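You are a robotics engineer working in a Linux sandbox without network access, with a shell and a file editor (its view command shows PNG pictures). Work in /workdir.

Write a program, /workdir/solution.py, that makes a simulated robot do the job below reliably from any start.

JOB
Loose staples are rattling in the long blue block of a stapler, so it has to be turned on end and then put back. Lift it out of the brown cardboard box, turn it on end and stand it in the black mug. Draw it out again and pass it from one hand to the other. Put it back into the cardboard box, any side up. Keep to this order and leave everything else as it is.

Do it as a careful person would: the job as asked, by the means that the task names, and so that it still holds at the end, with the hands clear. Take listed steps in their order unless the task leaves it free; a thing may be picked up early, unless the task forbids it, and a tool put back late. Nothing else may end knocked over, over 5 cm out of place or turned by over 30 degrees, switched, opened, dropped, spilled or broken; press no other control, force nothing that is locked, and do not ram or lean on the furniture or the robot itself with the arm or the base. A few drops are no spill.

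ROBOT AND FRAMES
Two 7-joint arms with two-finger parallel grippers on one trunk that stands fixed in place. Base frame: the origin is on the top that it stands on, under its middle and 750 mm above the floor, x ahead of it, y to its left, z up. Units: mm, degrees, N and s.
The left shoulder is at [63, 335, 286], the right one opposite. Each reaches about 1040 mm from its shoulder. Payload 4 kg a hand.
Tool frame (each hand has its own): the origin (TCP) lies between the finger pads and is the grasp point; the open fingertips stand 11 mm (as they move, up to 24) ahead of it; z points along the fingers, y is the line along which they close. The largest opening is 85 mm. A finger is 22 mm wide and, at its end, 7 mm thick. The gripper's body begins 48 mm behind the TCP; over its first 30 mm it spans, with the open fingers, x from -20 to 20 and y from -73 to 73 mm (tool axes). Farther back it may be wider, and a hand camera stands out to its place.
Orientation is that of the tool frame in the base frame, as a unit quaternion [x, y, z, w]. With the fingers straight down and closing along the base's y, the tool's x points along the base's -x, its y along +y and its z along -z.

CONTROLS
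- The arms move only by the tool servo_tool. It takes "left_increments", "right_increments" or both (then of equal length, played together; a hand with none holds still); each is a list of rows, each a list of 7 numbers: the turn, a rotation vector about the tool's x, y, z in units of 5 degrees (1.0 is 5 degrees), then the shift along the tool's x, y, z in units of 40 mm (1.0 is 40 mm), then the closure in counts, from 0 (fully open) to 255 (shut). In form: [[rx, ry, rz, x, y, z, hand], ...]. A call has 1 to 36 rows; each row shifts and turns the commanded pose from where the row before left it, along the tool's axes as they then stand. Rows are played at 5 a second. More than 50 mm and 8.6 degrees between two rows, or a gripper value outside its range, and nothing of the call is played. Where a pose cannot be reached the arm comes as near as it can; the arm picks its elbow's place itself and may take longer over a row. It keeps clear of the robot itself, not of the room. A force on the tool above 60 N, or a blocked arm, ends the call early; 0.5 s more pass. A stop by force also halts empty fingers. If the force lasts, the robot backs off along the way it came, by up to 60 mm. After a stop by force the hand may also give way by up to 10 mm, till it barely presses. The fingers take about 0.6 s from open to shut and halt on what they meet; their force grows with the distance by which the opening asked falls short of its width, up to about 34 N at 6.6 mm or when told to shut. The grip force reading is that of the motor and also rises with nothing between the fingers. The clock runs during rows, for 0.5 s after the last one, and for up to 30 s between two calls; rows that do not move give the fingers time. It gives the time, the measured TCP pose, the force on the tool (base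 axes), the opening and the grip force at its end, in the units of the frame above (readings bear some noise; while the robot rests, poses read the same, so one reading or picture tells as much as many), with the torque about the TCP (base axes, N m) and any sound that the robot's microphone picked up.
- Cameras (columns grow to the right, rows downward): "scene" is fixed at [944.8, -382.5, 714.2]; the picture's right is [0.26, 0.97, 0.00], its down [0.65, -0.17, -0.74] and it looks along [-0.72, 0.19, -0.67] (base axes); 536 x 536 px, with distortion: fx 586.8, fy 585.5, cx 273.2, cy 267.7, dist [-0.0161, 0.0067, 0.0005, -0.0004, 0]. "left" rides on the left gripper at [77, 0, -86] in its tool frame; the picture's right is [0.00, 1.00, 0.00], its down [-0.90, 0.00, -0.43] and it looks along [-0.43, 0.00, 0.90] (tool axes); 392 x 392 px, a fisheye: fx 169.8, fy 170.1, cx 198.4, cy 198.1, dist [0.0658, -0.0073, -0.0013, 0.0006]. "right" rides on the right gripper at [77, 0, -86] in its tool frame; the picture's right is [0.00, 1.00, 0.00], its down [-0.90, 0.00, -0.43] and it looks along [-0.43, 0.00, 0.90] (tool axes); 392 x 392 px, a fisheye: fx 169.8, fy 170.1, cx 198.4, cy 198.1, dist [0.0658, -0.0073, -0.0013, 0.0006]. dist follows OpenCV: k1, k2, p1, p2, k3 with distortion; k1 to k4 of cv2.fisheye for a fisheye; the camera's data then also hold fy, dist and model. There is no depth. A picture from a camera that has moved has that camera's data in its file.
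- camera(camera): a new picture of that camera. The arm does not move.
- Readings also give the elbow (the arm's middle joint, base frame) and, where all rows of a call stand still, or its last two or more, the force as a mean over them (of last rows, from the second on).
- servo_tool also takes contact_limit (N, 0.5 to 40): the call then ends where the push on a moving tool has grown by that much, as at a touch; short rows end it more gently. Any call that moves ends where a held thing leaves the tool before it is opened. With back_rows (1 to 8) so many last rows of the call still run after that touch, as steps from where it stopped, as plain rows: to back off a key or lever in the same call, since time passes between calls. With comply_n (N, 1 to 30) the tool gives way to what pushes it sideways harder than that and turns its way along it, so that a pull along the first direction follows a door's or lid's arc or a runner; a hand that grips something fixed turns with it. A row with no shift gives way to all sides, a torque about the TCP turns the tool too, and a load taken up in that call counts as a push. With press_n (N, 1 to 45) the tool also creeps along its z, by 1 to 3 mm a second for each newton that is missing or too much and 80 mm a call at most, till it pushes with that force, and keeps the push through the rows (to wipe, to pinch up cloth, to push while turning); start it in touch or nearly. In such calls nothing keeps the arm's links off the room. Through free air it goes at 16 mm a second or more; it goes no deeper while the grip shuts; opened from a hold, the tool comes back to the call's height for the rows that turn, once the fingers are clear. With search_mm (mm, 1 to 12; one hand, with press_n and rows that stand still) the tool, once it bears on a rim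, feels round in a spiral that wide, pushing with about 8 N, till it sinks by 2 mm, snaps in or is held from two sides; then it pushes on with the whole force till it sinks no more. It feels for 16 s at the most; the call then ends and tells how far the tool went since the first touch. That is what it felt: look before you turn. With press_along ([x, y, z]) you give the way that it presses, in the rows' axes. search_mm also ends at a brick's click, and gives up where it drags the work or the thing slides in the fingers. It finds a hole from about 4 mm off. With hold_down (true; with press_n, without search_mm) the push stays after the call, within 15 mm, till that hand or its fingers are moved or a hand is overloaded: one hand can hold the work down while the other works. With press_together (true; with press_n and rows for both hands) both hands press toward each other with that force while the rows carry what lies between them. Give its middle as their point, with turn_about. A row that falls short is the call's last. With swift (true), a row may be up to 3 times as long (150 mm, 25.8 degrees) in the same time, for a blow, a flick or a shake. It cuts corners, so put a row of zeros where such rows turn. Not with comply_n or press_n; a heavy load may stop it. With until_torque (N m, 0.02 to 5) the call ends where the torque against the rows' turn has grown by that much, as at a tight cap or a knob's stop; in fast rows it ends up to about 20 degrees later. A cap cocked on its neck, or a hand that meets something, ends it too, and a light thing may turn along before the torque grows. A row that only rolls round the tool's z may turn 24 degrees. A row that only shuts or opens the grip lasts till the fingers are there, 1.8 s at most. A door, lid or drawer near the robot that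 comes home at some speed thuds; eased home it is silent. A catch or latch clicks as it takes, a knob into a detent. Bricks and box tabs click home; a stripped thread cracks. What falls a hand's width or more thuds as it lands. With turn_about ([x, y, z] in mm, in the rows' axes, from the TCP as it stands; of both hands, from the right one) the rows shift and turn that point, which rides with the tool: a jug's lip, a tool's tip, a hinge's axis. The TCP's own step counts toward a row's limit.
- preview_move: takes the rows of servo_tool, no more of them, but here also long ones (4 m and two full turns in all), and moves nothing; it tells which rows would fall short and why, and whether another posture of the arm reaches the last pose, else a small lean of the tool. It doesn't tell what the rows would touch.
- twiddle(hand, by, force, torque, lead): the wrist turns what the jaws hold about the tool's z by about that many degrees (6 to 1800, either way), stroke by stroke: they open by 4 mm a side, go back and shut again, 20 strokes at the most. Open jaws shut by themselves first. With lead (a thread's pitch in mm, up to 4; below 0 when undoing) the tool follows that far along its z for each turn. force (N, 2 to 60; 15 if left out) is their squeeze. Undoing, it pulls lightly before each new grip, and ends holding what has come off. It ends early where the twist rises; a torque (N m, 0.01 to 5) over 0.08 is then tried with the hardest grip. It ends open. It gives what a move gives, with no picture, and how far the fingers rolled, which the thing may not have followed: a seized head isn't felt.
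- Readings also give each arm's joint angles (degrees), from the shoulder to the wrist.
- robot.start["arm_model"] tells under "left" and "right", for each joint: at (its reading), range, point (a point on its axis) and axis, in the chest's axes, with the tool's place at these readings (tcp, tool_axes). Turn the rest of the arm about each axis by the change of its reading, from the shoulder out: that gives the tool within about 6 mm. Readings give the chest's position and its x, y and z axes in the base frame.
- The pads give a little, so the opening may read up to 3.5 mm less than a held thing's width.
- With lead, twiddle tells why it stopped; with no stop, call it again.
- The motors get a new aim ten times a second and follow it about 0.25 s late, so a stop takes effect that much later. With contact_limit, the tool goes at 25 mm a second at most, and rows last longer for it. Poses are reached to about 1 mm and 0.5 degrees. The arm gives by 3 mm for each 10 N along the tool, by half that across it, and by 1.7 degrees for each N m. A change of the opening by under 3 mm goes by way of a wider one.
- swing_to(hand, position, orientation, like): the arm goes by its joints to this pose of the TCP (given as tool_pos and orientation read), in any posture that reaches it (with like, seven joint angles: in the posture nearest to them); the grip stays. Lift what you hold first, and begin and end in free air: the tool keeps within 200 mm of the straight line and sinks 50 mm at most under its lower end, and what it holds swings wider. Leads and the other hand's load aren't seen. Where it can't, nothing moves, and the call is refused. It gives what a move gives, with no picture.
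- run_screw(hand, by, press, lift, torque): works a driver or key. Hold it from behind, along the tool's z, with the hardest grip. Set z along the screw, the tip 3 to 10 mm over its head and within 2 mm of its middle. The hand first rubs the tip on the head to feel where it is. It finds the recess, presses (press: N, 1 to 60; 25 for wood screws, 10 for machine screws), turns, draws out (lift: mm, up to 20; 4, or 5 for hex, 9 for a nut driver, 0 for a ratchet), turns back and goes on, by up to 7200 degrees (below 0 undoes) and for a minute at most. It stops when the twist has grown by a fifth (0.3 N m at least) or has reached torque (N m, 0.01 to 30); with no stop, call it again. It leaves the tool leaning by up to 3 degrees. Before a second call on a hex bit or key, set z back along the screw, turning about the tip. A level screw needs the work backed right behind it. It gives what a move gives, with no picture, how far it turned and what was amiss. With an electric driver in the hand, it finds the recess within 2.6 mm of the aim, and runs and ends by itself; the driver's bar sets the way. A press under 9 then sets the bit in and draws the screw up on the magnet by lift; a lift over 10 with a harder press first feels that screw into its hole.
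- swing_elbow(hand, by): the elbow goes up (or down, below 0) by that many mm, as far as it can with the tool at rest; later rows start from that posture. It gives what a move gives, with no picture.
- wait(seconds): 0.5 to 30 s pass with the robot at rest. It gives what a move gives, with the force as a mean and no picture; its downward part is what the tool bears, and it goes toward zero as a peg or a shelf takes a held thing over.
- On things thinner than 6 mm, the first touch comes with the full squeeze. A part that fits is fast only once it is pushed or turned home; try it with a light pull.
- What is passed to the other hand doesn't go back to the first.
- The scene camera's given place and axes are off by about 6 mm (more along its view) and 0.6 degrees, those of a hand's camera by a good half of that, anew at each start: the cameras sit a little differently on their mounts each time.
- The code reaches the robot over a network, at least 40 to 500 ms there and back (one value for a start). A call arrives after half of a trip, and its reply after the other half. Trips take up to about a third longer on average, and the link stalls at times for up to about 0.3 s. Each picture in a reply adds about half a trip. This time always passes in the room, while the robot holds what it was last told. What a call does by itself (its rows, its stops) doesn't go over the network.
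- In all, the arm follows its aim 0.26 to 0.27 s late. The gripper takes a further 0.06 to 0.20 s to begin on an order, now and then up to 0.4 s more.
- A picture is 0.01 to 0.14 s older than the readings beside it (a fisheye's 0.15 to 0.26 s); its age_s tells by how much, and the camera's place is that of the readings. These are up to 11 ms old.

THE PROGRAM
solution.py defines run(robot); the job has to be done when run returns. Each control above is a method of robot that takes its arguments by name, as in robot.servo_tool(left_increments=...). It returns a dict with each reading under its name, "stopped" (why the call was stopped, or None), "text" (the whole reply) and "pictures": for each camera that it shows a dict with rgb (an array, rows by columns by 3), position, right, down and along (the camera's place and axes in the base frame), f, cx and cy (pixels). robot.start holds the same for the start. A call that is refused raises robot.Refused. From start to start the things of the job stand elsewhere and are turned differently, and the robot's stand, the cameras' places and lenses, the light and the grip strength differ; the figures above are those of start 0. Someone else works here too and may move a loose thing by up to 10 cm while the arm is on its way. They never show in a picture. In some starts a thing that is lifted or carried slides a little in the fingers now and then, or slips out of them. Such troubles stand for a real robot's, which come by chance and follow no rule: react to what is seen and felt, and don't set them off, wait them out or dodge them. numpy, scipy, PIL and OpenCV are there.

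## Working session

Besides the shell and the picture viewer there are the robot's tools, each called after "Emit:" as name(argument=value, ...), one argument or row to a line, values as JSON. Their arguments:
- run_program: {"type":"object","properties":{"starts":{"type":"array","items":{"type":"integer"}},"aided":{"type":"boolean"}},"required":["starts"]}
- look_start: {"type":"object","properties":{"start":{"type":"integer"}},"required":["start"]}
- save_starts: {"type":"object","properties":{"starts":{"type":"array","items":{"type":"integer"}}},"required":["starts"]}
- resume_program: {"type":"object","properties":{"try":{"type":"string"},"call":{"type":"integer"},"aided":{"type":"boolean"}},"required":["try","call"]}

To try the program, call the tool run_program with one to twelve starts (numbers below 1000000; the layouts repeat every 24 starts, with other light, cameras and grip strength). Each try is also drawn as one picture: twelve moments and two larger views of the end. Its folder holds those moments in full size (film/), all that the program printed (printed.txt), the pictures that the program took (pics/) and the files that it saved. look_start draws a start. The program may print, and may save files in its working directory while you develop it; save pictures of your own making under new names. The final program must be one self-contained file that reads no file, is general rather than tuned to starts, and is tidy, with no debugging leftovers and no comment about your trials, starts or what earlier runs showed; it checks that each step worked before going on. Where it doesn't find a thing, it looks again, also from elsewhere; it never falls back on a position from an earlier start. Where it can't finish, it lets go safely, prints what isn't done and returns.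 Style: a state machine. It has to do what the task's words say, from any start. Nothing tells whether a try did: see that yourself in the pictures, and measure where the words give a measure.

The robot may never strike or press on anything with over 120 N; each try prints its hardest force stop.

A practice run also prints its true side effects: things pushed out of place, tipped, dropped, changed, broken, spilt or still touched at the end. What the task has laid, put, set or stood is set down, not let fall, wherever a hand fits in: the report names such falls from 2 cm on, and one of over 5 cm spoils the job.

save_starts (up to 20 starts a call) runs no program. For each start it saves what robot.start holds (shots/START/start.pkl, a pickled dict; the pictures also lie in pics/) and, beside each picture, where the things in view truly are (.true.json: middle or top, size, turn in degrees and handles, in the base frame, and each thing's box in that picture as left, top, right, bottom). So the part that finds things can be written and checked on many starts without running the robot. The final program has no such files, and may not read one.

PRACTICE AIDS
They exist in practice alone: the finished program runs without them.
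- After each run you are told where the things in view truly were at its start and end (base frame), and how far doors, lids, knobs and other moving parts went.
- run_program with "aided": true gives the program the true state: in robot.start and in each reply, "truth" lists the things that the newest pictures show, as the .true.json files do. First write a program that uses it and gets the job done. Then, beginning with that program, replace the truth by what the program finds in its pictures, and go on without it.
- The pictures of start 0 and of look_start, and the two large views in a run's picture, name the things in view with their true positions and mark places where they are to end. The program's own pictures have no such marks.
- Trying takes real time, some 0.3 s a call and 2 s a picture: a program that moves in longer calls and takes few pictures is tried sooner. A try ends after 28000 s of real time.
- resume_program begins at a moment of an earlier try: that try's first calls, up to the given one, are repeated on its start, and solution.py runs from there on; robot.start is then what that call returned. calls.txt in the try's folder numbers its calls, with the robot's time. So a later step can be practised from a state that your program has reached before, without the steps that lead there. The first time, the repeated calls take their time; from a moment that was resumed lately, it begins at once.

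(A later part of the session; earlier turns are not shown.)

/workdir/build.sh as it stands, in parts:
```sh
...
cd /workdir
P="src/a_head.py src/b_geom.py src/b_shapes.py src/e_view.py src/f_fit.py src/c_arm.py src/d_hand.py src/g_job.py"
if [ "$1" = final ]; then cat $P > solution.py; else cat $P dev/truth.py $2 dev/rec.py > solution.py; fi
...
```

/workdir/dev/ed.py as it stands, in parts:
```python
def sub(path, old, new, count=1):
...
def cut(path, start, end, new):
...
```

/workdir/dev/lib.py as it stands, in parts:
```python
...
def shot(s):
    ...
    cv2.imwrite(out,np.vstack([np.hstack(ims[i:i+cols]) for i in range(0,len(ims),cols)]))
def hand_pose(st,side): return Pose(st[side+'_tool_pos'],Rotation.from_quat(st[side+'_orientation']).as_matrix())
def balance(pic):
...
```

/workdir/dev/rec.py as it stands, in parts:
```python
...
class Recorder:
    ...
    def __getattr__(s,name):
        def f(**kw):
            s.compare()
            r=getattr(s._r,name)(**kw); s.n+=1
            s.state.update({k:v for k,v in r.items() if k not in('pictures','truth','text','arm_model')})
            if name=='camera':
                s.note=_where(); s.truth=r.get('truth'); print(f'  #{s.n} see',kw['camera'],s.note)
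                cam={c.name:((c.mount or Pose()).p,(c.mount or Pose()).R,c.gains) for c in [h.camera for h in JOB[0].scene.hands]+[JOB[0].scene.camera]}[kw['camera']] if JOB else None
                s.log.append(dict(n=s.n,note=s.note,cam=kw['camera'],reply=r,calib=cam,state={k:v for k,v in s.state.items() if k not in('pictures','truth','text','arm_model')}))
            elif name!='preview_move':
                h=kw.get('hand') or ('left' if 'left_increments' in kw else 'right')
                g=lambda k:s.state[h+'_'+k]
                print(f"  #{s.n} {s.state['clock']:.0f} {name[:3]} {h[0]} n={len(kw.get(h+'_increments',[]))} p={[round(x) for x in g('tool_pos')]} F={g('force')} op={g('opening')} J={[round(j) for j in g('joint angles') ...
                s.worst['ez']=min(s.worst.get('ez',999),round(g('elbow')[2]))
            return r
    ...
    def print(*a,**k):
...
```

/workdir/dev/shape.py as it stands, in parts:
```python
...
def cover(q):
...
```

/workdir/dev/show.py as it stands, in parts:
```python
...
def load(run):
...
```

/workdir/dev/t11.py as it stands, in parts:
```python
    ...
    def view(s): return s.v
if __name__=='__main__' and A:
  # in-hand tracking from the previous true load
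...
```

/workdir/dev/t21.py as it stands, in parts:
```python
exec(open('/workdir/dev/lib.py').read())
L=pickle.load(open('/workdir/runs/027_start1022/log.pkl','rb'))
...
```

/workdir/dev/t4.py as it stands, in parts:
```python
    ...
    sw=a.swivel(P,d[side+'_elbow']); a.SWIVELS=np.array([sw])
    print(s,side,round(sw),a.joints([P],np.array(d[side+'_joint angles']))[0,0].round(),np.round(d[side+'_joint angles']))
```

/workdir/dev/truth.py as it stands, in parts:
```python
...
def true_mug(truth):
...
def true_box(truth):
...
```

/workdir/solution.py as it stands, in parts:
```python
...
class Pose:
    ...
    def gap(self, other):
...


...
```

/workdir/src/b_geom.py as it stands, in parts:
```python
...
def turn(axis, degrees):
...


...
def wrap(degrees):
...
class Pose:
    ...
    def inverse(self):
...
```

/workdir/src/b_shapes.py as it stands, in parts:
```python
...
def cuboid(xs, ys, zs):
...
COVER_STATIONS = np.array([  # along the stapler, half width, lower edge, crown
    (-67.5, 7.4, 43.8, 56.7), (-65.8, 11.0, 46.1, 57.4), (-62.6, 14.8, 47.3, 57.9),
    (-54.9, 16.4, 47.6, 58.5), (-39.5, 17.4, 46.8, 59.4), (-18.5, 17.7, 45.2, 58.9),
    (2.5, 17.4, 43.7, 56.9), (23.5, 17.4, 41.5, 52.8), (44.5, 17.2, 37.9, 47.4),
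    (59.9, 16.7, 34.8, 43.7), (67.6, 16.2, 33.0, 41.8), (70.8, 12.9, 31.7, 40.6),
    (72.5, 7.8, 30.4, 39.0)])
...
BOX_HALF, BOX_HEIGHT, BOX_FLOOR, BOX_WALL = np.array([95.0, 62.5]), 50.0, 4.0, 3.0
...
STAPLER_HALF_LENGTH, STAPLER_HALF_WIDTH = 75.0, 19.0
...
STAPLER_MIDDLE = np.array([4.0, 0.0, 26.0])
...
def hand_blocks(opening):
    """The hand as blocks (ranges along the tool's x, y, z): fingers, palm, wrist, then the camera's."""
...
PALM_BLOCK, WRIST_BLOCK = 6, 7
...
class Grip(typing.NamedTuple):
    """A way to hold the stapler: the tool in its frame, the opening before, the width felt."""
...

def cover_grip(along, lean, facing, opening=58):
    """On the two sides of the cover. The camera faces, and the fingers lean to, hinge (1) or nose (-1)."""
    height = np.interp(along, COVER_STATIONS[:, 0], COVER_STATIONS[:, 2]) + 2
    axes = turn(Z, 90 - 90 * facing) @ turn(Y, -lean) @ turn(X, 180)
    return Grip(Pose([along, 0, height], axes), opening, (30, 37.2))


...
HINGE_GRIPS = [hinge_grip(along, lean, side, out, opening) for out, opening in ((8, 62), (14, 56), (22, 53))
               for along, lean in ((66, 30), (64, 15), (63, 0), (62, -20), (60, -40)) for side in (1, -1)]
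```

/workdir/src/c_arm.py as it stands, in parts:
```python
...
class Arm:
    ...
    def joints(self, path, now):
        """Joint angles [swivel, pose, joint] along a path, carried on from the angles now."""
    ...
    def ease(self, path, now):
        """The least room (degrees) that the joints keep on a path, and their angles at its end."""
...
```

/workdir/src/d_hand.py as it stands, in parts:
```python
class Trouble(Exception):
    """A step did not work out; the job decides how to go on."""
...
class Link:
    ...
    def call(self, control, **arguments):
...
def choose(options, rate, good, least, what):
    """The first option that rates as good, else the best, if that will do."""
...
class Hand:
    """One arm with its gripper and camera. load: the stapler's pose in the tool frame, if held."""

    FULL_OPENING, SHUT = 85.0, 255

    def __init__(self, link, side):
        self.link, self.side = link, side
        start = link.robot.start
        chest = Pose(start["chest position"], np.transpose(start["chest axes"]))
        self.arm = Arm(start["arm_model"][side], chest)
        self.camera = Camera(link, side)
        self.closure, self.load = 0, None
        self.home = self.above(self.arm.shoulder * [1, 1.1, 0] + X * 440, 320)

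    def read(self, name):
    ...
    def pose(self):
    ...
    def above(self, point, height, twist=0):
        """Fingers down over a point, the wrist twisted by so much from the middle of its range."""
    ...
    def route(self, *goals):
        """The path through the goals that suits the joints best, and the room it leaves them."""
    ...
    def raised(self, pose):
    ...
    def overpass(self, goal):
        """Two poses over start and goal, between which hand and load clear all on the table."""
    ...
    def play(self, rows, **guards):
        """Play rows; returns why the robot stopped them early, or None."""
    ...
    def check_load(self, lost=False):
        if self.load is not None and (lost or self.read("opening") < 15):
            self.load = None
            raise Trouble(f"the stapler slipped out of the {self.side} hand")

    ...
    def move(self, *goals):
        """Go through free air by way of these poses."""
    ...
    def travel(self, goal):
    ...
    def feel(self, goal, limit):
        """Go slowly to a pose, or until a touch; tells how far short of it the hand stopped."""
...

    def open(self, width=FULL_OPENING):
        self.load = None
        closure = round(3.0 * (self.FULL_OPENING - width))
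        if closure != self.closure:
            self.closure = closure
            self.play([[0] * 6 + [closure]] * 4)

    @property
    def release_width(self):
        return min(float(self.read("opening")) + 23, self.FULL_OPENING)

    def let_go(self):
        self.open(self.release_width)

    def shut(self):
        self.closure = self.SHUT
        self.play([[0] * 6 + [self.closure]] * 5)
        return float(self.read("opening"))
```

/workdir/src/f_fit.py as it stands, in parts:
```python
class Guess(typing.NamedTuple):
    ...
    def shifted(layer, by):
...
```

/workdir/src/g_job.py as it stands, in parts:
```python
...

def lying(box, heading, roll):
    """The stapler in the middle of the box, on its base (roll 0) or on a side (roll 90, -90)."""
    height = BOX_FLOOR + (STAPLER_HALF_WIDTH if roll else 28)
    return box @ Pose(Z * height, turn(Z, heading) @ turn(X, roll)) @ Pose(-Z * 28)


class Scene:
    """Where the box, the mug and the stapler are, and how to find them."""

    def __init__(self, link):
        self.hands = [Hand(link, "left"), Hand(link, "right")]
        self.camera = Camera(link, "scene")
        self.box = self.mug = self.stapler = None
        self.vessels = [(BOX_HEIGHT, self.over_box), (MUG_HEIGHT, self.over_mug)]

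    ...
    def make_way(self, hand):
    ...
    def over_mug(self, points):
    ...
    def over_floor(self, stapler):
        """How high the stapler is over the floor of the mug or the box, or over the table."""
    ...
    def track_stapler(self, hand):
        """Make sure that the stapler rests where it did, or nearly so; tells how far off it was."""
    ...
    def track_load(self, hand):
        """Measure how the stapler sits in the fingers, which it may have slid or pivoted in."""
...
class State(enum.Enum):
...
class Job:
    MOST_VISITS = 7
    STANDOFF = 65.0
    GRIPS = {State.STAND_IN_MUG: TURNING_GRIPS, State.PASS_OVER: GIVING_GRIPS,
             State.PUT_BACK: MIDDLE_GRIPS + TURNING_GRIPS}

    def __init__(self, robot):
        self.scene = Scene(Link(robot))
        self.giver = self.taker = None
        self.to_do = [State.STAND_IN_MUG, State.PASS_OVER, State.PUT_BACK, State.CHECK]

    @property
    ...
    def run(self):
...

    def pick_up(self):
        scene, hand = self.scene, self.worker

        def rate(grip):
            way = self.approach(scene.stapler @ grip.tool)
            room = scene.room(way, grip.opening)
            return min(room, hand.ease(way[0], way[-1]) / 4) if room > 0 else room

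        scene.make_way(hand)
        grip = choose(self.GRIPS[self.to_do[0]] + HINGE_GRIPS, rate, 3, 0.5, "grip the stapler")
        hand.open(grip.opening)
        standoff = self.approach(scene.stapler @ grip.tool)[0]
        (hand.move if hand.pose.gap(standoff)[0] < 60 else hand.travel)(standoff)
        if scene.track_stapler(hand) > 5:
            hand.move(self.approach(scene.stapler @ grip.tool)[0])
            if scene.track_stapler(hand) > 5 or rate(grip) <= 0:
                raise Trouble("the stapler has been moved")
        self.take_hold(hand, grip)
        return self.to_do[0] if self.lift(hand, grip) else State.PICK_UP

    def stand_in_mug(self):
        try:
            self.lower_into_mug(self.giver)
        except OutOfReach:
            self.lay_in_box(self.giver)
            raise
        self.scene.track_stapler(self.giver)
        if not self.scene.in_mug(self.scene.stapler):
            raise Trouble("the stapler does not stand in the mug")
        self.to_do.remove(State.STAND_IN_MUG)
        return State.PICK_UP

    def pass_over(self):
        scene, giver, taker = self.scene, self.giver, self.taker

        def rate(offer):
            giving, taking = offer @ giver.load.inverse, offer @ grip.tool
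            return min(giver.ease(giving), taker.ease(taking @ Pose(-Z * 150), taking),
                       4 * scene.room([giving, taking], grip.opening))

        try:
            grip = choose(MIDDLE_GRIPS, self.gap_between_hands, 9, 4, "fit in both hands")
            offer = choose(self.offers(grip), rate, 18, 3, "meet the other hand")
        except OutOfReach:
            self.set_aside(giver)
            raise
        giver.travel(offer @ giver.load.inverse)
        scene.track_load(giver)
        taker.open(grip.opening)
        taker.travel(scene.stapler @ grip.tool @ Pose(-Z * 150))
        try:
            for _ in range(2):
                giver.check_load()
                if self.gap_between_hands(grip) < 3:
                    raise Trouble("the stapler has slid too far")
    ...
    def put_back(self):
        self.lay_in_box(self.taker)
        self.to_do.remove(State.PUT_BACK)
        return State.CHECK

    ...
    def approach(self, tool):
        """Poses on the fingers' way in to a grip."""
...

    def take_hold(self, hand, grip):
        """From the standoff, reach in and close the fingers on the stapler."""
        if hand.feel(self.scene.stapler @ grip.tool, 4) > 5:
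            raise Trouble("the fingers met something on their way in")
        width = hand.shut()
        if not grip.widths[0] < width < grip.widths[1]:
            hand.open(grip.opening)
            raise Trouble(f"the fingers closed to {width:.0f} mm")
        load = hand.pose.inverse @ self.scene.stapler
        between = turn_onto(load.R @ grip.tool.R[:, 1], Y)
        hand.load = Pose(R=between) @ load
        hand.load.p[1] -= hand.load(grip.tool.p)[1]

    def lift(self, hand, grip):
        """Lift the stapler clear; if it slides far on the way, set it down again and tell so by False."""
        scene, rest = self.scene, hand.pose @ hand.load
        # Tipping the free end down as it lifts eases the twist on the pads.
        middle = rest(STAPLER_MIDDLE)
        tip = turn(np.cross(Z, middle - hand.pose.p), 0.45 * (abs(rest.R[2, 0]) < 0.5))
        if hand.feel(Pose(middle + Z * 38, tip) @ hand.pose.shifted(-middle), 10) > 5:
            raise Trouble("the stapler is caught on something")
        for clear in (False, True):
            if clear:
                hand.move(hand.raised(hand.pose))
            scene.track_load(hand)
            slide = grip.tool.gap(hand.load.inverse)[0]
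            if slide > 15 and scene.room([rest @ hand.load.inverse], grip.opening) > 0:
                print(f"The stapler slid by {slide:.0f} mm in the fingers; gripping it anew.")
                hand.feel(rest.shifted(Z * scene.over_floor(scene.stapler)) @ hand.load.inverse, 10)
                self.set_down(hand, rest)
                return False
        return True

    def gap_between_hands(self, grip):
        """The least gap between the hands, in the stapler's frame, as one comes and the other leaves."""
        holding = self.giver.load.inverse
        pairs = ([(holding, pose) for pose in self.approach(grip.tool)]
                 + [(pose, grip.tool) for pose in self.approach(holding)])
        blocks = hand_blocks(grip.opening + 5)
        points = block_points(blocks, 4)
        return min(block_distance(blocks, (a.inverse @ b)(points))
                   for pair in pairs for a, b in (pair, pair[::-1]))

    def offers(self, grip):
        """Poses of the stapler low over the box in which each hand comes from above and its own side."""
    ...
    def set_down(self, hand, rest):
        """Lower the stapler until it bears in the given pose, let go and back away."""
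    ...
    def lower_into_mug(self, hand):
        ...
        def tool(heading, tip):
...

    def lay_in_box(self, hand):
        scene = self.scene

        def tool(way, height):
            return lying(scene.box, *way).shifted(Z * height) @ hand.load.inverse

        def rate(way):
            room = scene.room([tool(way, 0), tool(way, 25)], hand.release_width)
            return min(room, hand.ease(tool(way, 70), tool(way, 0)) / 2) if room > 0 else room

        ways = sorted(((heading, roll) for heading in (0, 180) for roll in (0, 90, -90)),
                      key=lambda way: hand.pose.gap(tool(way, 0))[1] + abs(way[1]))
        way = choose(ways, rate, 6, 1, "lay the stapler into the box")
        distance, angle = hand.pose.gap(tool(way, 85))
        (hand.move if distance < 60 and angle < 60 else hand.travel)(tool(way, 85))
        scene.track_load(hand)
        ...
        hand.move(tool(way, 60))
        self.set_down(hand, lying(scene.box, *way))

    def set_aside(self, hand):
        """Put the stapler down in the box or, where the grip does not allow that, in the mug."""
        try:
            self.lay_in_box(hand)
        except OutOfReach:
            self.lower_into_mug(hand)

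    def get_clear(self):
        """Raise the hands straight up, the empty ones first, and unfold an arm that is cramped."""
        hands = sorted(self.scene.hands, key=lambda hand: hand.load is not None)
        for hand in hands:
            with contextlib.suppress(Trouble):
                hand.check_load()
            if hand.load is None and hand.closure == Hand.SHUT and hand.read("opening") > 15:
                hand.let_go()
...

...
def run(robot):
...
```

View /tmp/a.png

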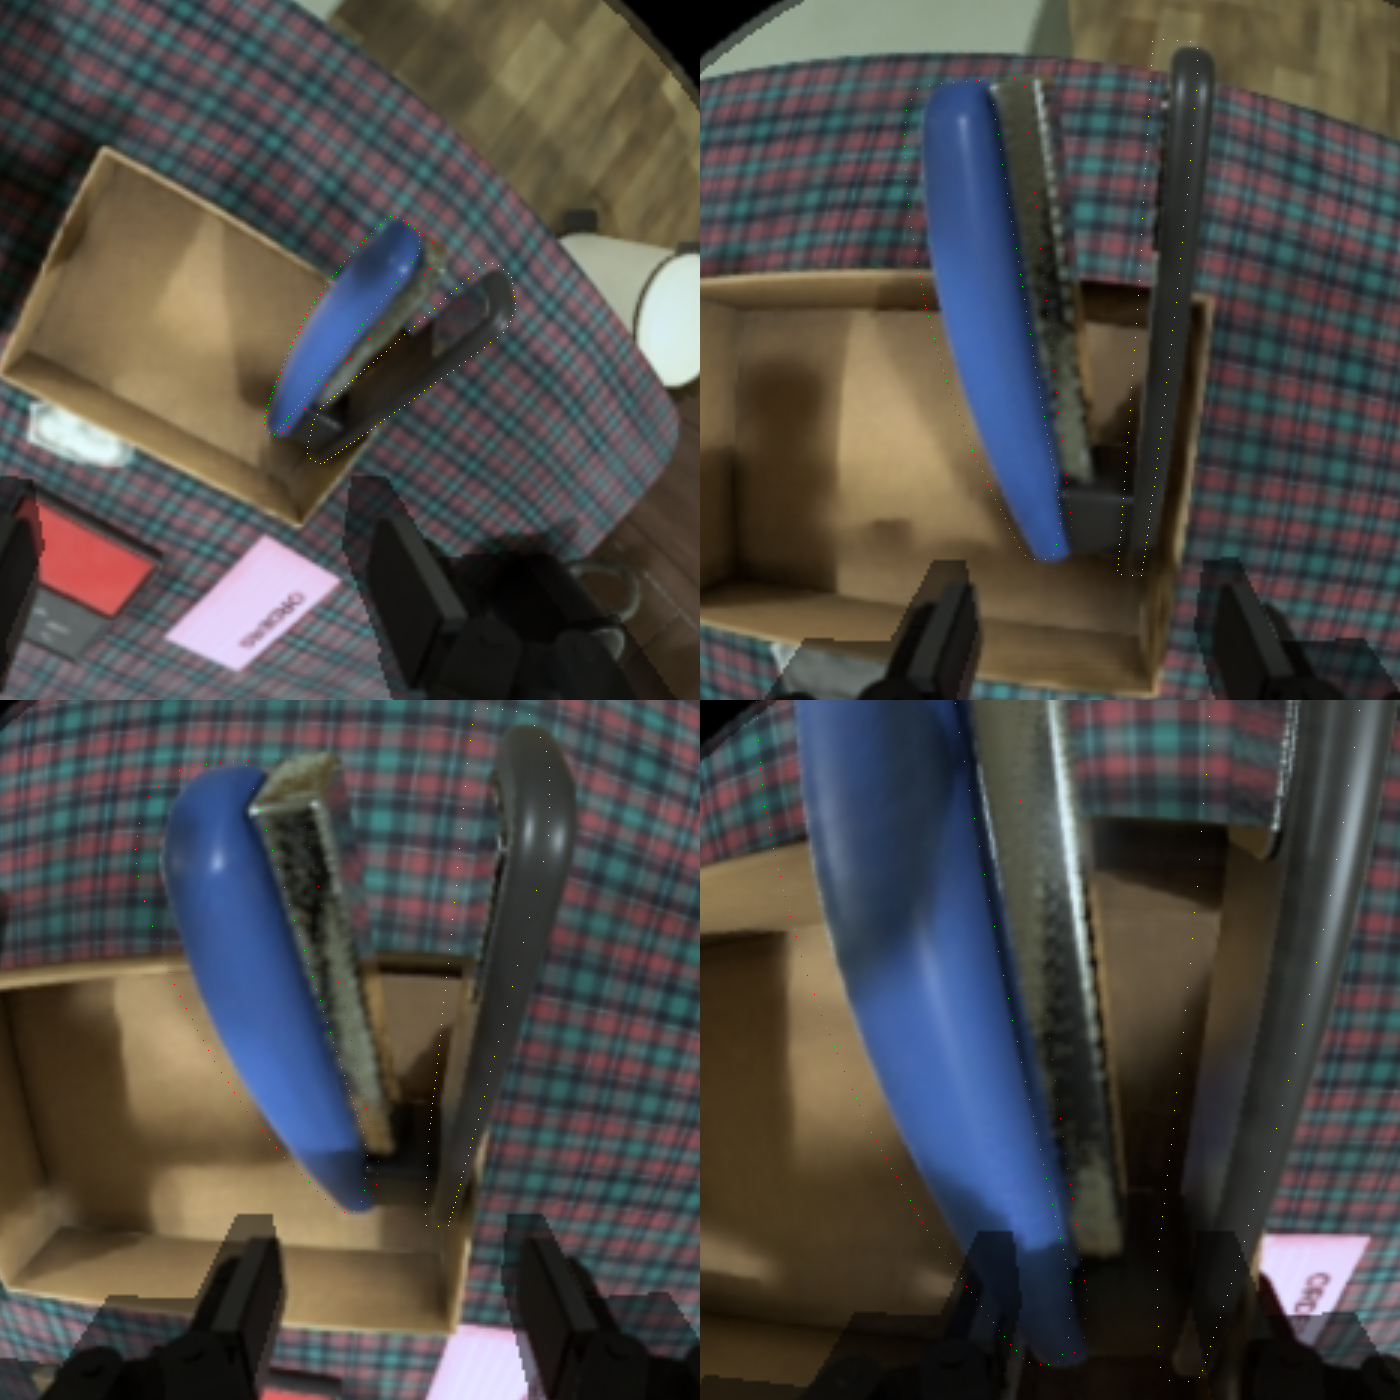

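```bash
cd /workdir && cp -r src src_026 && cat > /tmp/e1.py <<'E'
exec(open('/workdir/dev/ed.py').read())
cut('/workdir/src/b_shapes.py','def cover_grip(',None,'''def grip_axes(lean, facing, roll=0):
    """The camera faces, and the fingers lean to, hinge (facing 1) or nose (-1); roll 0 is from the top."""
    return turn(X, roll) @ turn(Z, 90 - 90 * facing) @ turn(Y, -lean) @ turn(X, 180)


def cover_grip(along, lean, facing, opening=58):
    """On the two sides of the cover."""
    height = np.interp(along, COVER_STATIONS[:, 0], COVER_STATIONS[:, 2]) + 2
    return Grip(Pose([along, 0, height], grip_axes(lean, facing)), opening, (30, 37.2))


def hinge_grip(along, lean, side, out, opening):
    """From a side, on top and base at the hinge, where a squeeze does not work the stapler."""
    return Grip(Pose([along, out * side, 22], grip_axes(lean, -1, -90 * side)), opening, (36, 49))


def head_grip(along, lean, side, out):
    """From a side, on cover and staple track, with one finger in the stapler's mouth."""
    return Grip(Pose([along, out * side, 44.5], grip_axes(lean, 1, -90 * side)), 42, (24, 33))


def end_grips(leans):
    """On the cover near the nose, then near the hinge; the deeper and the wider open, the sooner."""
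    return [cover_grip(-facing * out, lean, facing, opening)
            for opening in (58, 46) for facing in (1, -1) for outs in ((36, 39, 42), (47,))
            for lean in leans for out in outs]


ENDWISE_GRIPS = [cover_grip(-facing * 48, lean, facing) for facing in (1, -1) for lean in (70, 90)]
TURNING_GRIPS = end_grips((22, 12, 40, 0, 55, -15)) + ENDWISE_GRIPS
GIVING_GRIPS = end_grips((55, 40, 25, 10, -10)) + ENDWISE_GRIPS
MIDDLE_GRIPS = [cover_grip(STAPLER_MIDDLE[0] + facing * out, lean, facing, opening)
                for opening in (58, 46) for out, lean in ((6, 0), (12, -10), (22, -20), (28, -35), (32, -50))
                for facing in (1, -1)]
SIDE_GRIPS = ([head_grip(along, lean, side, out) for along in (-45, -55) for side in (1, -1)
               for lean, out in ((20, 10), (35, 10), (0, 8), (50, 12), (-20, 10))]
              + [hinge_grip(along, lean, side, out, opening) for out, opening in ((8, 62), (14, 56), (22, 53))
                 for along, lean in ((66, 30), (64, 15), (63, 0), (62, -20), (60, -40)) for side in (1, -1)])

''')
sub('/workdir/src/g_job.py','+ HINGE_GRIPS','+ SIDE_GRIPS')
E
python3 /tmp/e1.py; grep -n "def room" -A12 src/*.py | head -20; cat dev/ed.py; tail -c 200 src/b_shapes.py | cat -A | tail -3
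cat > dev/cover.py <<'E'
exec(open('/workdir/dev/lib.py').read())
rng=np.random.default_rng(int(sys.argv[2]) if len(sys.argv)>2 else 0)
class R_: 
    Refused=KeyError
def job_for(s):
    r=R_(); r.start=shot(s); j=Job(r); sc=j.scene
    sc.box=true_box(r.start['truth']); sc.mug=Pose(true_mug(r.start['truth']))
    j.taker,j.giver=sc.hands
    return j
def put(h,pose,ang=None):
    L=h.link.readings; L[h.side+'_tool_pos']=pose.p; L[h.side+'_orientation']=Rotation.from_matrix(pose.R).as_quat()
    L[h.side+'_joint angles']=wrap(h.arm.joints([pose],np.zeros(7))[4,0]) if ang is None else ang
def go(h,*goals):
    room,path=h.route(*h.overpass(goals[0]),*goals); a=h.arm.ease(path,h.read('joint angles'))[1]; put(h,goals[-1],a)
xs=np.linspace(-74,74,38)
DENSE=np.vstack([cuboid(xs,(-19,0,19),(0,8))]+[cuboid([x],(-h,0,h),(l,c-3)) for x in xs[3:-1] for h,l,c in [[np.interp(x,COVER_STATIONS[:,0],COVER_STATIONS[:,k]) for k in (1,2,3)]]]+[cuboid([x],(-9,9),[np.interp(x,COVER_STATIONS[:,0],COVER_STATIONS[:,3])]) for x in xs[3:-1]])
def settle(box,xy,hd,roll,end,pitch):
    R=turn(Z,hd)@turn(Y,end*pitch)@turn(X,roll); P=(DENSE-[end*75,0,20])@R.T; P+=np.r_[xy,4-P[:,2].min()]
    out=(abs(P[:,:2])>BOX_HALF-3).any(1); ok=not (out&(P[:,2]<50)).any()
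    S=Pose(P[0]-R@DENSE[0],R); return ok,S
def sample(kind,box,mug):
    while 1:
        xy=rng.uniform(-1,1,2)*(BOX_HALF-3); hd=rng.uniform(0,360); end=1 if rng.random()<.75 else -1
        roll={'A':0,'B':0,'C':rng.choice([-90,90]),'D':rng.choice([-90,90])+rng.normal()*8,'E':0,'R':rng.choice([-1,1])*rng.uniform(25,65)}.get(kind,0)
        if kind in 'AC':
            ok,S=settle(box,xy,hd,roll,1,0)
            if ok: return box@S
        elif kind=='E':
            ok,S=settle(box,xy,hd,0,1,88)
            if ok: return box@S
        elif kind in 'BDR':
            for p in range(0,55,2):
                ok,S=settle(box,xy,hd,roll,end,p)
                if ok: break
            if ok and p>10 and (abs(S(STAPLER_MIDDLE)[:2])<BOX_HALF).all(): return box@S
        else:
            roll=0 if kind=='G' else rng.choice([-90,90])
            t=rng.random(); c=box.p*t+mug.p*(1-t)+np.r_[rng.normal(size=2)*60,0]
            S=Pose(c,turn(Z,hd)@turn(X,roll))@Pose(-STAPLER_MIDDLE); P=S(DENSE); S=S.shifted(-Z*P[:,2].min())
            if not (abs(box.inverse(P)[:,:2])<BOX_HALF).all(1).any() and np.linalg.norm((P-mug.p)[:,:2],axis=1).min()>40: return S
class Stop(Exception): pass
def kind_of(g): return {37.2:'cover',49:'hinge',33:'head'}.get(g.widths[1],'other')+('N' if g.tool.p[0]<-20 else 'H' if g.tool.p[0]>33 else 'M')
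def planned(f,h):
    def stop(*a,**k): raise Stop
    h.travel=h.move=stop
    try: f(h)
    except Stop: return True
    except OutOfReach: return False
def trial(j,S,stage):
    sc=j.scene; j.to_do=[State.STAND_IN_MUG,State.PASS_OVER,State.PUT_BACK][stage:]; h=j.worker; h.load=None
    for x in sc.hands: put(x,x.home)
    go(h,h.above(sc.box.p,200,30)); sc.stapler=S
    try: g=j.choose_grip(h)
    except OutOfReach: return 'NONE'
    go(h,j.approach(S@g.tool)[0],S@g.tool); h.load=g.tool.inverse; h.release_width=g.opening; go(h,h.raised(h.pose))
    if stage<2 and planned(j.lower_into_mug,h): return kind_of(g)
    if planned(j.lay_in_box,h): return kind_of(g)+('' if stage==2 else '>box')
    if planned(j.lower_into_mug,h): return kind_of(g)+'>mug'
    return 'STUCK'+kind_of(g)
if __name__=='__main__':
    J=[job_for(s) for s in range(24)]; bad=[]
    for kind in sys.argv[1]:
        for stage in (0,2):
            c=collections.Counter()
            for i in range(48):
                j=J[i%24]; S=sample(kind,j.scene.box,j.scene.mug); r=trial(j,S,stage); c[r]+=1
                if r[:4] in('NONE','STUC'): bad.append((kind,stage,i%24,S.p,S.R,r))
            print(kind,stage,dict(c.most_common()),flush=True)
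    pickle.dump(bad,open(f'/tmp/bad{sys.argv[1]}.pkl','wb'))
E
```

```text
src/g_job.py:62:    def room(self, hand_poses, opening):
src/g_job.py-63-        """The least gap (mm) of a hand to table, box and mug; little where it dips among other things."""
src/g_job.py-64-        blocks = hand_blocks(opening)
src/g_job.py-65-        walls = np.vstack([self.box(BOX_WALLS), self.mug(MUG_WALL)])
src/g_job.py-66-        gaps = []
src/g_job.py-67-        for pose in hand_poses:
src/g_job.py-68-            lows = pose(block_points(blocks))[:, 2].reshape(len(blocks), -1).min(axis=1)
src/g_job.py-69-            over_clutter = lows - CLUTTER_HEIGHT + 10
src/g_job.py-70-            gaps += [block_distance(blocks, pose.inverse(walls)), lows.min() + 2,
src/g_job.py-71-                     over_clutter[WRIST_BLOCK], max(3, over_clutter[PALM_BLOCK:].min())]
src/g_job.py-72-        return min(gaps)
src/g_job.py-73-
src/g_job.py-74-    def look(self, hand, point, height, stances):
def sub(path, old, new, count=1):
    path='/workdir/'+path; t=open(path).read(); assert old in t, (path, old); open(path,'w').write(t.replace(old,new,count))
def cut(path, start, end, new):
    path='/workdir/'+path; t=open(path).read(); i=t.index(start); j=t.index(end,i) if end else len(t); open(path,'w').write(t[:i]+new+t[j:])
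nge_grip(along, lean, side, out, opening) for out, opening in ((8, 62), (14, 56), (22, 53))$
               for along, lean in ((66, 30), (64, 15), (63, 0), (62, -20), (60, -40)) for side in (1, -1)]$
$Traceback (most recent call last):
  File "/tmp/e1.py", line 2, in <module>
    cut('/workdir/src/b_shapes.py','def cover_grip(',None,'''def grip_axes(lean, facing, roll=0):
    ~~~^^^^^^^^^^^^^^^^^^^^^^^^^^^^^^^^^^^^^^^^^^^^^^^^^^^^^^^^^^^^^^^^^^^^^^^^^^^^^^^^^^^^^^^^^^
        """The camera faces, and the fingers lean to, hinge (facing 1) or nose (-1); roll 0 is from the top."""
        ^^^^^^^^^^^^^^^^^^^^^^^^^^^^^^^^^^^^^^^^^^^^^^^^^^^^^^^^^^^^^^^^^^^^^^^^^^^^^^^^^^^^^^^^^^^^^^^^^^^^^^^
    ...<36 lines>...
    
    
    ''')
    ^^^^
  File "<string>", line 4, in cut
FileNotFoundError: [Errno 2] No such file or directory: '/workdir//workdir/src/b_shapes.py'
```

```bash
cd /workdir && sed -i "s#'/workdir/src#'src#" /tmp/e1.py && python3 /tmp/e1.py && cat > /tmp/e2.py <<'E'
exec(open('/workdir/dev/ed.py').read())
G='src/g_job.py'; H='src/d_hand.py'
sub(G,'''        """The least gap (mm) of a hand to table, box and mug; little where it dips among other things."""
        blocks = hand_blocks(opening)
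''','''        """The least gap (mm) of a hand to table, box and mug; little where it dips among other things."""
        between_fingers = ((-11, 11), (-opening / 2, opening / 2), (-45, 24))
        blocks = np.vstack([hand_blocks(opening), [between_fingers]])
''')
sub(G,'max(3, over_clutter[PALM_BLOCK:].min())','max(3, over_clutter[PALM_BLOCK:-1].min())')
cut(G,'    def pick_up(self):','        hand.open(grip.opening)\n        standoff','''    def pick_up(self):
        scene, hand = self.scene, self.worker
        scene.make_way(hand)
        grip = self.choose_grip(hand)
''')
sub(G,'or rate(grip) <= 0:','or self.rate_grip(hand, grip) <= 0:')
sub(G,'''    def take_hold(self, hand, grip):''','''    def rate_grip(self, hand, grip):
        way = self.approach(self.scene.stapler @ grip.tool)
        room = self.scene.room(way, grip.opening)
        return min(room, hand.ease(way[0], way[-1]) / 4) if room > 0 else room

    def choose_grip(self, hand):
        grips = self.GRIPS[self.to_do[0]] + SIDE_GRIPS
        return choose(grips, lambda grip: self.rate_grip(hand, grip), 3, 0.5, "grip the stapler")

    def take_hold(self, hand, grip):''')
cut(H,'    def open(self, width','    def shut','''    def open(self, width=FULL_OPENING):
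        self.load, self.release_width = None, width
        closure = round(3.0 * (self.FULL_OPENING - width))
        if closure != self.closure:
            self.closure = closure
            self.play([[0] * 6 + [closure]] * 4)

    def let_go(self):
        """Open as far as before the grip."""
        self.open(self.release_width)

''')
sub(H,'self.closure, self.load = 0, None','self.closure, self.load, self.release_width = 0, None, self.FULL_OPENING')
E
python3 /tmp/e2.py && (python3 dev/cover.py ACEG > /tmp/c1.txt 2>&1 & python3 dev/cover.py BDRS > /tmp/c2.txt 2>&1; wait; cat /tmp/c1.txt /tmp/c2.txt)
```

```text
Still running in the background as job /tmp/bash_jobs.1000/0b1c7b112501 (pid 6938).
```

```bash
cat /tmp/c1.txt /tmp/c2.txt; ps aux | grep cover | head -3
```

```text
A 0 {'coverN': 29, 'coverH': 15, 'NONE': 4}
A 2 {'coverM': 42, 'NONE': 4, 'coverN': 2}
C 0 {'headN': 17, 'hingeH': 14, 'NONE': 10, 'STUCKheadN': 4, 'STUCKhingeH': 3}
C 2 {'hingeH': 19, 'headN>mug': 16, 'NONE': 8, 'STUCKhingeH': 3, 'STUCKheadN': 2}
E 0 {'coverN': 38, 'coverN>box': 7, 'STUCKcoverN': 3}
B 0 {'coverN': 40, 'coverH': 6, 'coverN>box': 2}
B 2 {'coverM': 46, 'coverN': 2}
D 0 {'headN': 28, 'coverN': 9, 'STUCKheadN': 5, 'hingeH': 5, 'coverN>box': 1}
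D 2 {'headN>mug': 28, 'STUCKcoverN': 5, 'hingeH>mug': 5, 'coverN': 3, 'STUCKheadN': 3, 'coverN>mug': 1, 'coverH>mug': 1, 'hingeH': 1, 'coverM': 1}
R 0 {'coverN': 28, 'coverH': 8, 'headN': 7, 'coverN>box': 3, 'STUCKhingeH': 1, 'STUCKcoverN': 1}
R 2 {'coverM': 26, 'coverN': 10, 'headN>mug': 7, 'STUCKcoverN': 1, 'STUCKcoverH': 1, 'coverH>mug': 1, 'STUCKhingeH': 1, 'hingeH>mug': 1}
agent     7088  0.0  0.0   4320  2632 ?        S    21:30   0:00 grep cover
```

```bash
cd /workdir && kill -- -$(cat /tmp/bash_jobs.1000/0b1c7b112501/pid); tail -n 4 /tmp/c1.txt /tmp/c2.txt; cat > /tmp/e3.py <<'E'
exec(open('/workdir/dev/ed.py').read())
G='src/g_job.py'; H='src/d_hand.py'; B='src/b_shapes.py'
cut(B,'def cover_grip(',None,'''def cover_grip(along, lean, facing, opening=58, over=2):
    """On the two sides of the cover."""
    height = np.interp(along, COVER_STATIONS[:, 0], COVER_STATIONS[:, 2]) + over
    return Grip(Pose([along, 0, height], grip_axes(lean, facing)), opening, (30, 37.2))


def end_grips(stances):
    """On the cover near the nose, then near the hinge; a stance is a lean and a distance from the middle."""
    return [cover_grip(-facing * out, lean, facing, opening)
            for opening in (58, 46) for facing in (1, -1) for lean, out in stances]


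def side_grips(along, height, leans, opening, widths):
    """From either side, closing on a part from above and below, so that the squeeze drives no staple."""
    return [Grip(Pose([along, side * out, height], grip_axes(lean, -np.sign(along), -90 * side)),
                 opening, widths) for out in (12, 17) for lean in leans for side in (1, -1)]


TURNING_GRIPS = end_grips([(22, 36), (22, 41), (12, 36), (12, 41), (40, 45), (0, 36), (55, 45), (22, 48),
                           (0, 48), (-15, 40)])
GIVING_GRIPS = end_grips([(lean, out) for outs in ((36, 39, 42), (47,)) for lean in (55, 40, 25, 10, -10)
                          for out in outs])
MIDDLE_GRIPS = [cover_grip(STAPLER_MIDDLE[0] + facing * out, lean, facing, opening)
                for opening in (58, 46) for out, lean in ((6, 0), (12, -10), (22, -20), (28, -35), (32, -50))
                for facing in (1, -1)]
# For a stapler that has fallen: on its side (by its head, its hinge or its base plate), on end, at a wall.
SIDE_GRIPS = (side_grips(-47, 44.5, (20, 35, 5, 50), 42, (24, 33))
              + side_grips(63, 22, (20, 5, 35, -20), 58, (36, 48))
              + side_grips(-47, 4, (20, 35, 5, 50), 23, (4, 12)))
ENDWISE_GRIPS = end_grips([(70, 48), (90, 48)])
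SHALLOW_GRIPS = [cover_grip(-28, 0, facing, 52, over=25) for facing in (1, -1)]

''')
cut(G,'def lying(','class Scene','''def lying(box, heading, roll, middle=28):
    """The stapler in the middle of the box, on its base (roll 0) or on a side (roll 90, -90)."""
    height = BOX_FLOOR + (STAPLER_HALF_WIDTH if roll else middle)
    return box @ Pose(Z * height, turn(Z, heading) @ turn(X, roll)) @ Pose(-Z * middle)


''')
sub(G,'self.GRIPS[self.to_do[0]] + SIDE_GRIPS','self.GRIPS[self.to_do[0]] + SIDE_GRIPS + ENDWISE_GRIPS + SHALLOW_GRIPS')
sub(G,'''        def tool(way, height):
            return lying(scene.box, *way).shifted''','''        middle = (28 + 2 * hand.load.inverse.p[2]) / 3

        def tool(way, height):
            return lying(scene.box, *way, middle).shifted''')
sub(G,'''    def lay_in_box(self, hand):
        scene = self.scene

''','''    def lay_in_box(self, hand):
        scene = self.scene
''')
sub(G,'self.set_down(hand, lying(scene.box, *way))','self.set_down(hand, lying(scene.box, *way, middle))')
E
python3 /tmp/e3.py
sed -i "s/{37.2:'cover',49:'hinge',33:'head'}.get(g.widths\[1\],'other')/('shallow' if g.opening==52 else {37.2:'cover',48:'hinge',33:'head',12:'foot'}[g.widths[1]])/" dev/cover.py
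cat > /tmp/p.py <<'E'
import sys,cProfile,pstats
sys.argv=['x','C']
src=open('/workdir/dev/cover.py').read().split("if __name__")[0]; exec(src)
j=job_for(0)
import time
def f():
    for k in 'CDE':
        for i in range(3):
            t=time.time(); S=sample(k,j.scene.box,j.scene.mug); t1=time.time(); print(trial(j,S,0),round(t1-t,2),round(time.time()-t1,2))
cProfile.run('f()','/tmp/pr'); pstats.Stats('/tmp/pr').sort_stats('cumtime').print_stats(14)
E
OMP_NUM_THREADS=1 python3 /tmp/p.py | cut -c1-130
```

```text
==> /tmp/c1.txt <==
C 0 {'headN': 17, 'hingeH': 14, 'NONE': 10, 'STUCKheadN': 4, 'STUCKhingeH': 3}
C 2 {'hingeH': 19, 'headN>mug': 16, 'NONE': 8, 'STUCKhingeH': 3, 'STUCKheadN': 2}
E 0 {'coverN': 38, 'coverN>box': 7, 'STUCKcoverN': 3}
E 2 {'coverN': 25, 'coverM': 10, 'coverN>mug': 10, 'STUCKcoverN': 3}

==> /tmp/c2.txt <==
D 0 {'headN': 28, 'coverN': 9, 'STUCKheadN': 5, 'hingeH': 5, 'coverN>box': 1}
D 2 {'headN>mug': 28, 'STUCKcoverN': 5, 'hingeH>mug': 5, 'coverN': 3, 'STUCKheadN': 3, 'coverN>mug': 1, 'coverH>mug': 1, 'hingeH': 1, 'coverM': 1}
R 0 {'coverN': 28, 'coverH': 8, 'headN': 7, 'coverN>box': 3, 'STUCKhingeH': 1, 'STUCKcoverN': 1}
R 2 {'coverM': 26, 'coverN': 10, 'headN>mug': 7, 'STUCKcoverN': 1, 'STUCKcoverH': 1, 'coverH>mug': 1, 'STUCKhingeH': 1, 'hingeH>mug': 1}
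headN 0.05 2.95
footN 0.07 3.56
hingeH 0.01 3.28
headN 0.06 3.53
headN 0.01 3.23
headN 0.04 3.24
coverN 0.0 2.15
headN 0.0 4.61
coverN 0.0 2.2
Mon Dec 21 21:32:23 2026    /tmp/pr

         5701283 function calls (5694729 primitive calls) in 28.994 seconds

   Ordered by: cumulative time
   List reduced from 189 to 14 due to restriction <14>

   ncalls  tottime  percall  cumtime  percall filename:lineno(function)
        1    0.000    0.000   28.994   28.994 {built-in method builtins.exec}
        1    0.000    0.000   28.994   28.994 <string>:1(<module>)
        1    0.000    0.000   28.994   28.994 /tmp/p.py:6(f)
        9    0.001    0.000   28.757    3.195 <string>:49(trial)
       18    0.002    0.000   27.193    1.511 <string>:26(choose)
      261    0.029    0.000   19.332    0.074 <string>:90(ease)
        9    0.000    0.000   17.445    1.938 <string>:43(planned)
        9    0.000    0.000   17.444    1.938 <string>:460(lower_into_mug)
      216    0.009    0.000   17.441    0.081 <string>:468(rate)
      288    0.145    0.001   14.850    0.052 <string>:80(route)
        9    0.000    0.000    9.751    1.083 <string>:390(choose_grip)
      387    0.003    0.000    9.749    0.025 <string>:392(<lambda>)
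      387    0.007    0.000    9.746    0.025 <string>:385(rate_grip)
     3690    1.046    0.000    7.734    0.002 <string>:64(glide)
```

```bash
cd /workdir && sed -i 's/cover_grip(-28, 0, facing, 52, over=25)/cover_grip(-38, 0, facing, 52, over=25)/' src/b_shapes.py && sed -i 's/for i in range(48)/for i in range(24)/' dev/cover.py && export OMP_NUM_THREADS=1 && (timeout 560 python3 dev/cover.py CEAG > /tmp/c1.txt 2>&1 & timeout 560 python3 dev/cover.py DRSB > /tmp/c2.txt 2>&1; wait; cat /tmp/c1.txt /tmp/c2.txt)
```

```text
C 0 {'headN': 16, 'footN': 6, 'hingeH': 2}
C 2 {'headN': 14, 'footN': 10}
E 0 {'coverN': 16, 'headN': 8}
E 2 {'headN': 11, 'coverN': 9, 'coverM': 4}
A 0 {'coverN': 11, 'coverH': 10, 'shallowN': 3}
A 2 {'coverM': 18, 'shallowN': 3, 'coverN': 2, 'coverH': 1}
G 0 {'coverN': 19, 'coverH': 3, 'coverN>box': 2}
G 2 {'coverM': 15, 'NONE': 4, 'coverH': 2, 'coverN': 2, 'STUCKcoverH': 1}
D 0 {'headN': 20, 'hingeH': 2, 'coverN': 2}
D 2 {'headN': 14, 'coverN': 5, 'hingeH': 3, 'coverH': 1, 'coverM': 1}
R 0 {'coverN': 15, 'headN': 5, 'hingeH': 2, 'coverH': 2}
R 2 {'coverM': 14, 'coverN': 6, 'headN': 2, 'hingeH': 1, 'coverH': 1}
S 0 {'headN': 16, 'hingeH': 6, 'footN': 1, 'hingeH>box': 1}
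S 2 {'hingeH': 12, 'headN': 7, 'NONE': 4, 'footN': 1}
B 0 {'coverN': 22, 'coverH': 1, 'coverN>box': 1}
B 2 {'coverM': 21, 'coverN': 3}
```

```bash
cd /workdir && cat > /tmp/e4.py <<'E'
exec(open('/workdir/dev/ed.py').read())
G='src/g_job.py'; H='src/d_hand.py'; B='src/b_shapes.py'
cut(G,'    GRIPS = {State','\n    def __init__(self, robot)','''    GRIPS = {State.STAND_IN_MUG: TURNING_GRIPS + ENDWISE_GRIPS + SIDE_GRIPS,
             State.PASS_OVER: GIVING_GRIPS + ENDWISE_GRIPS + SIDE_GRIPS,
             State.PUT_BACK: MIDDLE_GRIPS + TURNING_GRIPS + SIDE_GRIPS + ENDWISE_GRIPS}
''')
sub(G,'self.GRIPS[self.to_do[0]] + SIDE_GRIPS + ENDWISE_GRIPS + SHALLOW_GRIPS','self.GRIPS[self.to_do[0]] + SHALLOW_GRIPS')
sub(G,'''        return self.to_do[0] if self.lift(hand, grip) else State.PICK_UP
''','''        if grip in SHALLOW_GRIPS:
            self.draw_off_wall(hand)
            return State.PICK_UP
        self.lift(hand, grip)
        return self.to_do[0]
''')
cut(G,'    def lift(self, hand, grip):','    def gap_between_hands','''    def draw_off_wall(self, hand):
        """Shift the stapler, held by its very top, to the middle of the box, where the fingers have room."""
        rest = min((lying(self.scene.box, heading, 0) for heading in (0, 180)),
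                   key=lambda pose: pose.gap(self.scene.stapler)[1])
        hand.feel(hand.pose.shifted(Z * 6), 10)
        hand.feel(rest.shifted(Z * 6) @ hand.load.inverse, 10)
        self.set_down(hand, rest)

    def lift(self, hand, grip):
        """Lift the stapler clear; if it is caught, or slides far in the fingers, set it back."""
        scene, rest = self.scene, hand.pose @ hand.load

        def check_hold():
            scene.track_load(hand)
            slide = grip.tool.gap(hand.load.inverse)[0]
            if slide > 15 and scene.room([rest @ hand.load.inverse], grip.opening) > 0:
                raise Trouble(f"the stapler slid by {slide:.0f} mm in the fingers")

        # Tipping the free end down as it lifts eases the twist on the pads.
        middle = rest(STAPLER_MIDDLE)
        tip = turn(np.cross(Z, middle - hand.pose.p), 0.45 * (abs(rest.R[2, 0]) < 0.5))
        try:
            if hand.feel(Pose(middle + Z * 38, tip) @ hand.pose.shifted(-middle), 10) > 5:
                raise Trouble("the stapler is caught on something")
            check_hold()
            hand.move(hand.raised(hand.pose))
            check_hold()
        except Trouble:
            if hand.load is not None:
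                hand.feel(rest.shifted(Z * scene.over_floor(hand.pose @ hand.load)) @ hand.load.inverse, 10)
                self.set_down(hand, rest)
            raise

''')
sub(G,'''    def lay_in_box(self, hand):
''','''    def lay_in_box(self, hand, rolls=(0, 90, -90)):
''')
sub(G,'for heading in (0, 180) for roll in (0, 90, -90)),','for heading in (0, 180) for roll in rolls),')
cut(G,'    def set_aside(self, hand):','    def get_clear','''    def set_aside(self, hand):
        """Put the stapler down where it is easiest to grip anew: upright in the box, or else in the mug."""
        with contextlib.suppress(OutOfReach):
            return self.lay_in_box(hand, rolls=(0,))
        with contextlib.suppress(OutOfReach):
            return self.lower_into_mug(hand)
        return self.lay_in_box(hand)

''')
cut(G,'    def stand_in_mug(self):','        self.scene.track_stapler(self.giver)','''    def stand_in_mug(self):
        with self.or_set_aside(self.giver):
            self.lower_into_mug(self.giver)
''')
cut(G,'''        try:
            grip = choose(MIDDLE''','        giver.travel(offer','''        with self.or_set_aside(giver):
            grip = choose(MIDDLE_GRIPS, self.gap_between_hands, 9, 4, "fit in both hands")
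            offer = choose(self.offers(grip), rate, 18, 3, "meet the other hand")
''')
sub(G,'''        self.lay_in_box(self.taker)
''','''        with self.or_set_aside(self.taker):
            self.lay_in_box(self.taker)
''')
sub(G,'''    def get_clear(self):''','''    @contextlib.contextmanager
    def or_set_aside(self, hand):
        """Where a step cannot be done with the present grip, put the stapler down for a new one."""
        try:
            yield
        except OutOfReach:
            self.set_aside(hand)
            raise

    def get_clear(self):''')
sub(G,'hand.read("opening") > 15','hand.read("opening") > Hand.EMPTY')
sub(G,'MOST_VISITS = 7','MOST_VISITS = 9')
sub(H,'FULL_OPENING, SHUT = 85.0, 255','FULL_OPENING, EMPTY, SHUT = 85.0, 3.0, 255')
sub(H,'self.read("opening") < 15','self.read("opening") < self.EMPTY')
E
python3 /tmp/e4.py
cat > dev/exp_slips.py <<'E'

# practice only: let the stapler slip several times, at chosen stages
def _kind(g): return ('shallow' if g.opening==52 else {37.2:'cover',48:'hinge',33:'head',12:'foot'}[g.widths[1]])+f'{g.tool.p[0]:+.0f}/{math.degrees(math.asin(abs(g.tool.R[0,2]))):.0f}'
def run(robot):
    rng=np.random.default_rng(int(sum(robot.start['pictures']['scene']['position'])*10)%100000+SEED)
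    job=Job(robot); sc=job.scene; link=sc.camera.link; job.MOST_VISITS=12
    left=dict(COUNTS)
    def slip(h):
        w=float(h.read('opening')); c=int(round(3*(85-(w-rng.uniform(-.2,1.0)))))
        up=h.pose.R.T@Z*rng.uniform(0,.5); row=[0,0,0,*up]
        wob=[*(rng.normal(size=3)*.8),*(rng.normal(size=3)*.15)]
        link.call('servo_tool',**{h.side+'_increments':[[0]*6+[c]]*int(rng.integers(2,6))+[list(np.add(row,wob))+[c],row+[c-25]]+[[0]*6+[c-25]]*4})
        link.call('servo_tool',**{h.side+'_increments':[[0]*6+[255]]*5})
        if h.read('opening')>3: link.call('servo_tool',**{h.side+'_increments':[[0]*6+[20]]*4+[[0,0,0,*(h.pose.R.T@Z),20]]*2+[[0]*6+[255]]*5})
        h.check_load(True)
    _lift=job.lift; _choose=job.choose_grip
    def choose_grip(h):
        g=_choose(h); S=sc.stapler
        print('SUM',job.to_do[0].name[:4],'at',sc.box.inverse(S(STAPLER_MIDDLE)).round().astype(int),'up',S.R[2].round(2),_kind(g),round(float(job.rate_grip(h,g)),1))
        return g
    def lift(h,g):
        k=job.to_do[0].name[:4]; home=job.to_do[0] is not State.STAND_IN_MUG or (g in TURNING_GRIPS)
        _lift(h,g)
        if left.get(k,0)>0 and home:
            left[k]-=1
            h.move(h.pose.shifted(-Z*rng.uniform(0,75 if not sc.over_mug(sc.stapler.p) else 30))); slip(h)
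    job.lift=lift; job.choose_grip=choose_grip
    job.run()
E
cat > dev/mk.sh <<'E'
#!/bin/bash
cd /workdir; (cat dev/$1.py; shift; for l in "$@"; do echo "$l"; done) > dev/inj.py; ./build.sh dev dev/inj.py
E
chmod +x dev/mk.sh; dev/mk.sh exp_slips "SEED=0" "COUNTS={'STAN':4}"; sed -n '/^class Job/,/# The states/p' solution.py | head -20
```

```text
1419 solution.py
class Job:
    MOST_VISITS = 9
    STANDOFF = 65.0
    GRIPS = {State.STAND_IN_MUG: TURNING_GRIPS + ENDWISE_GRIPS + SIDE_GRIPS,
             State.PASS_OVER: GIVING_GRIPS + ENDWISE_GRIPS + SIDE_GRIPS,
             State.PUT_BACK: MIDDLE_GRIPS + TURNING_GRIPS + SIDE_GRIPS + ENDWISE_GRIPS}

    def __init__(self, robot):
        self.scene = Scene(Link(robot))
        self.giver = self.taker = None
        self.to_do = [State.STAND_IN_MUG, State.PASS_OVER, State.PUT_BACK, State.CHECK]

    @property
    def worker(self):
        return self.giver if State.PASS_OVER in self.to_do else self.taker

    def run(self):
        steps = {State.SURVEY: self.survey, State.PICK_UP: self.pick_up,
                 State.STAND_IN_MUG: self.stand_in_mug, State.PASS_OVER: self.pass_over,
                 State.PUT_BACK: self.put_back, State.CHECK: self.check, State.RECOVER: self.recover}
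```

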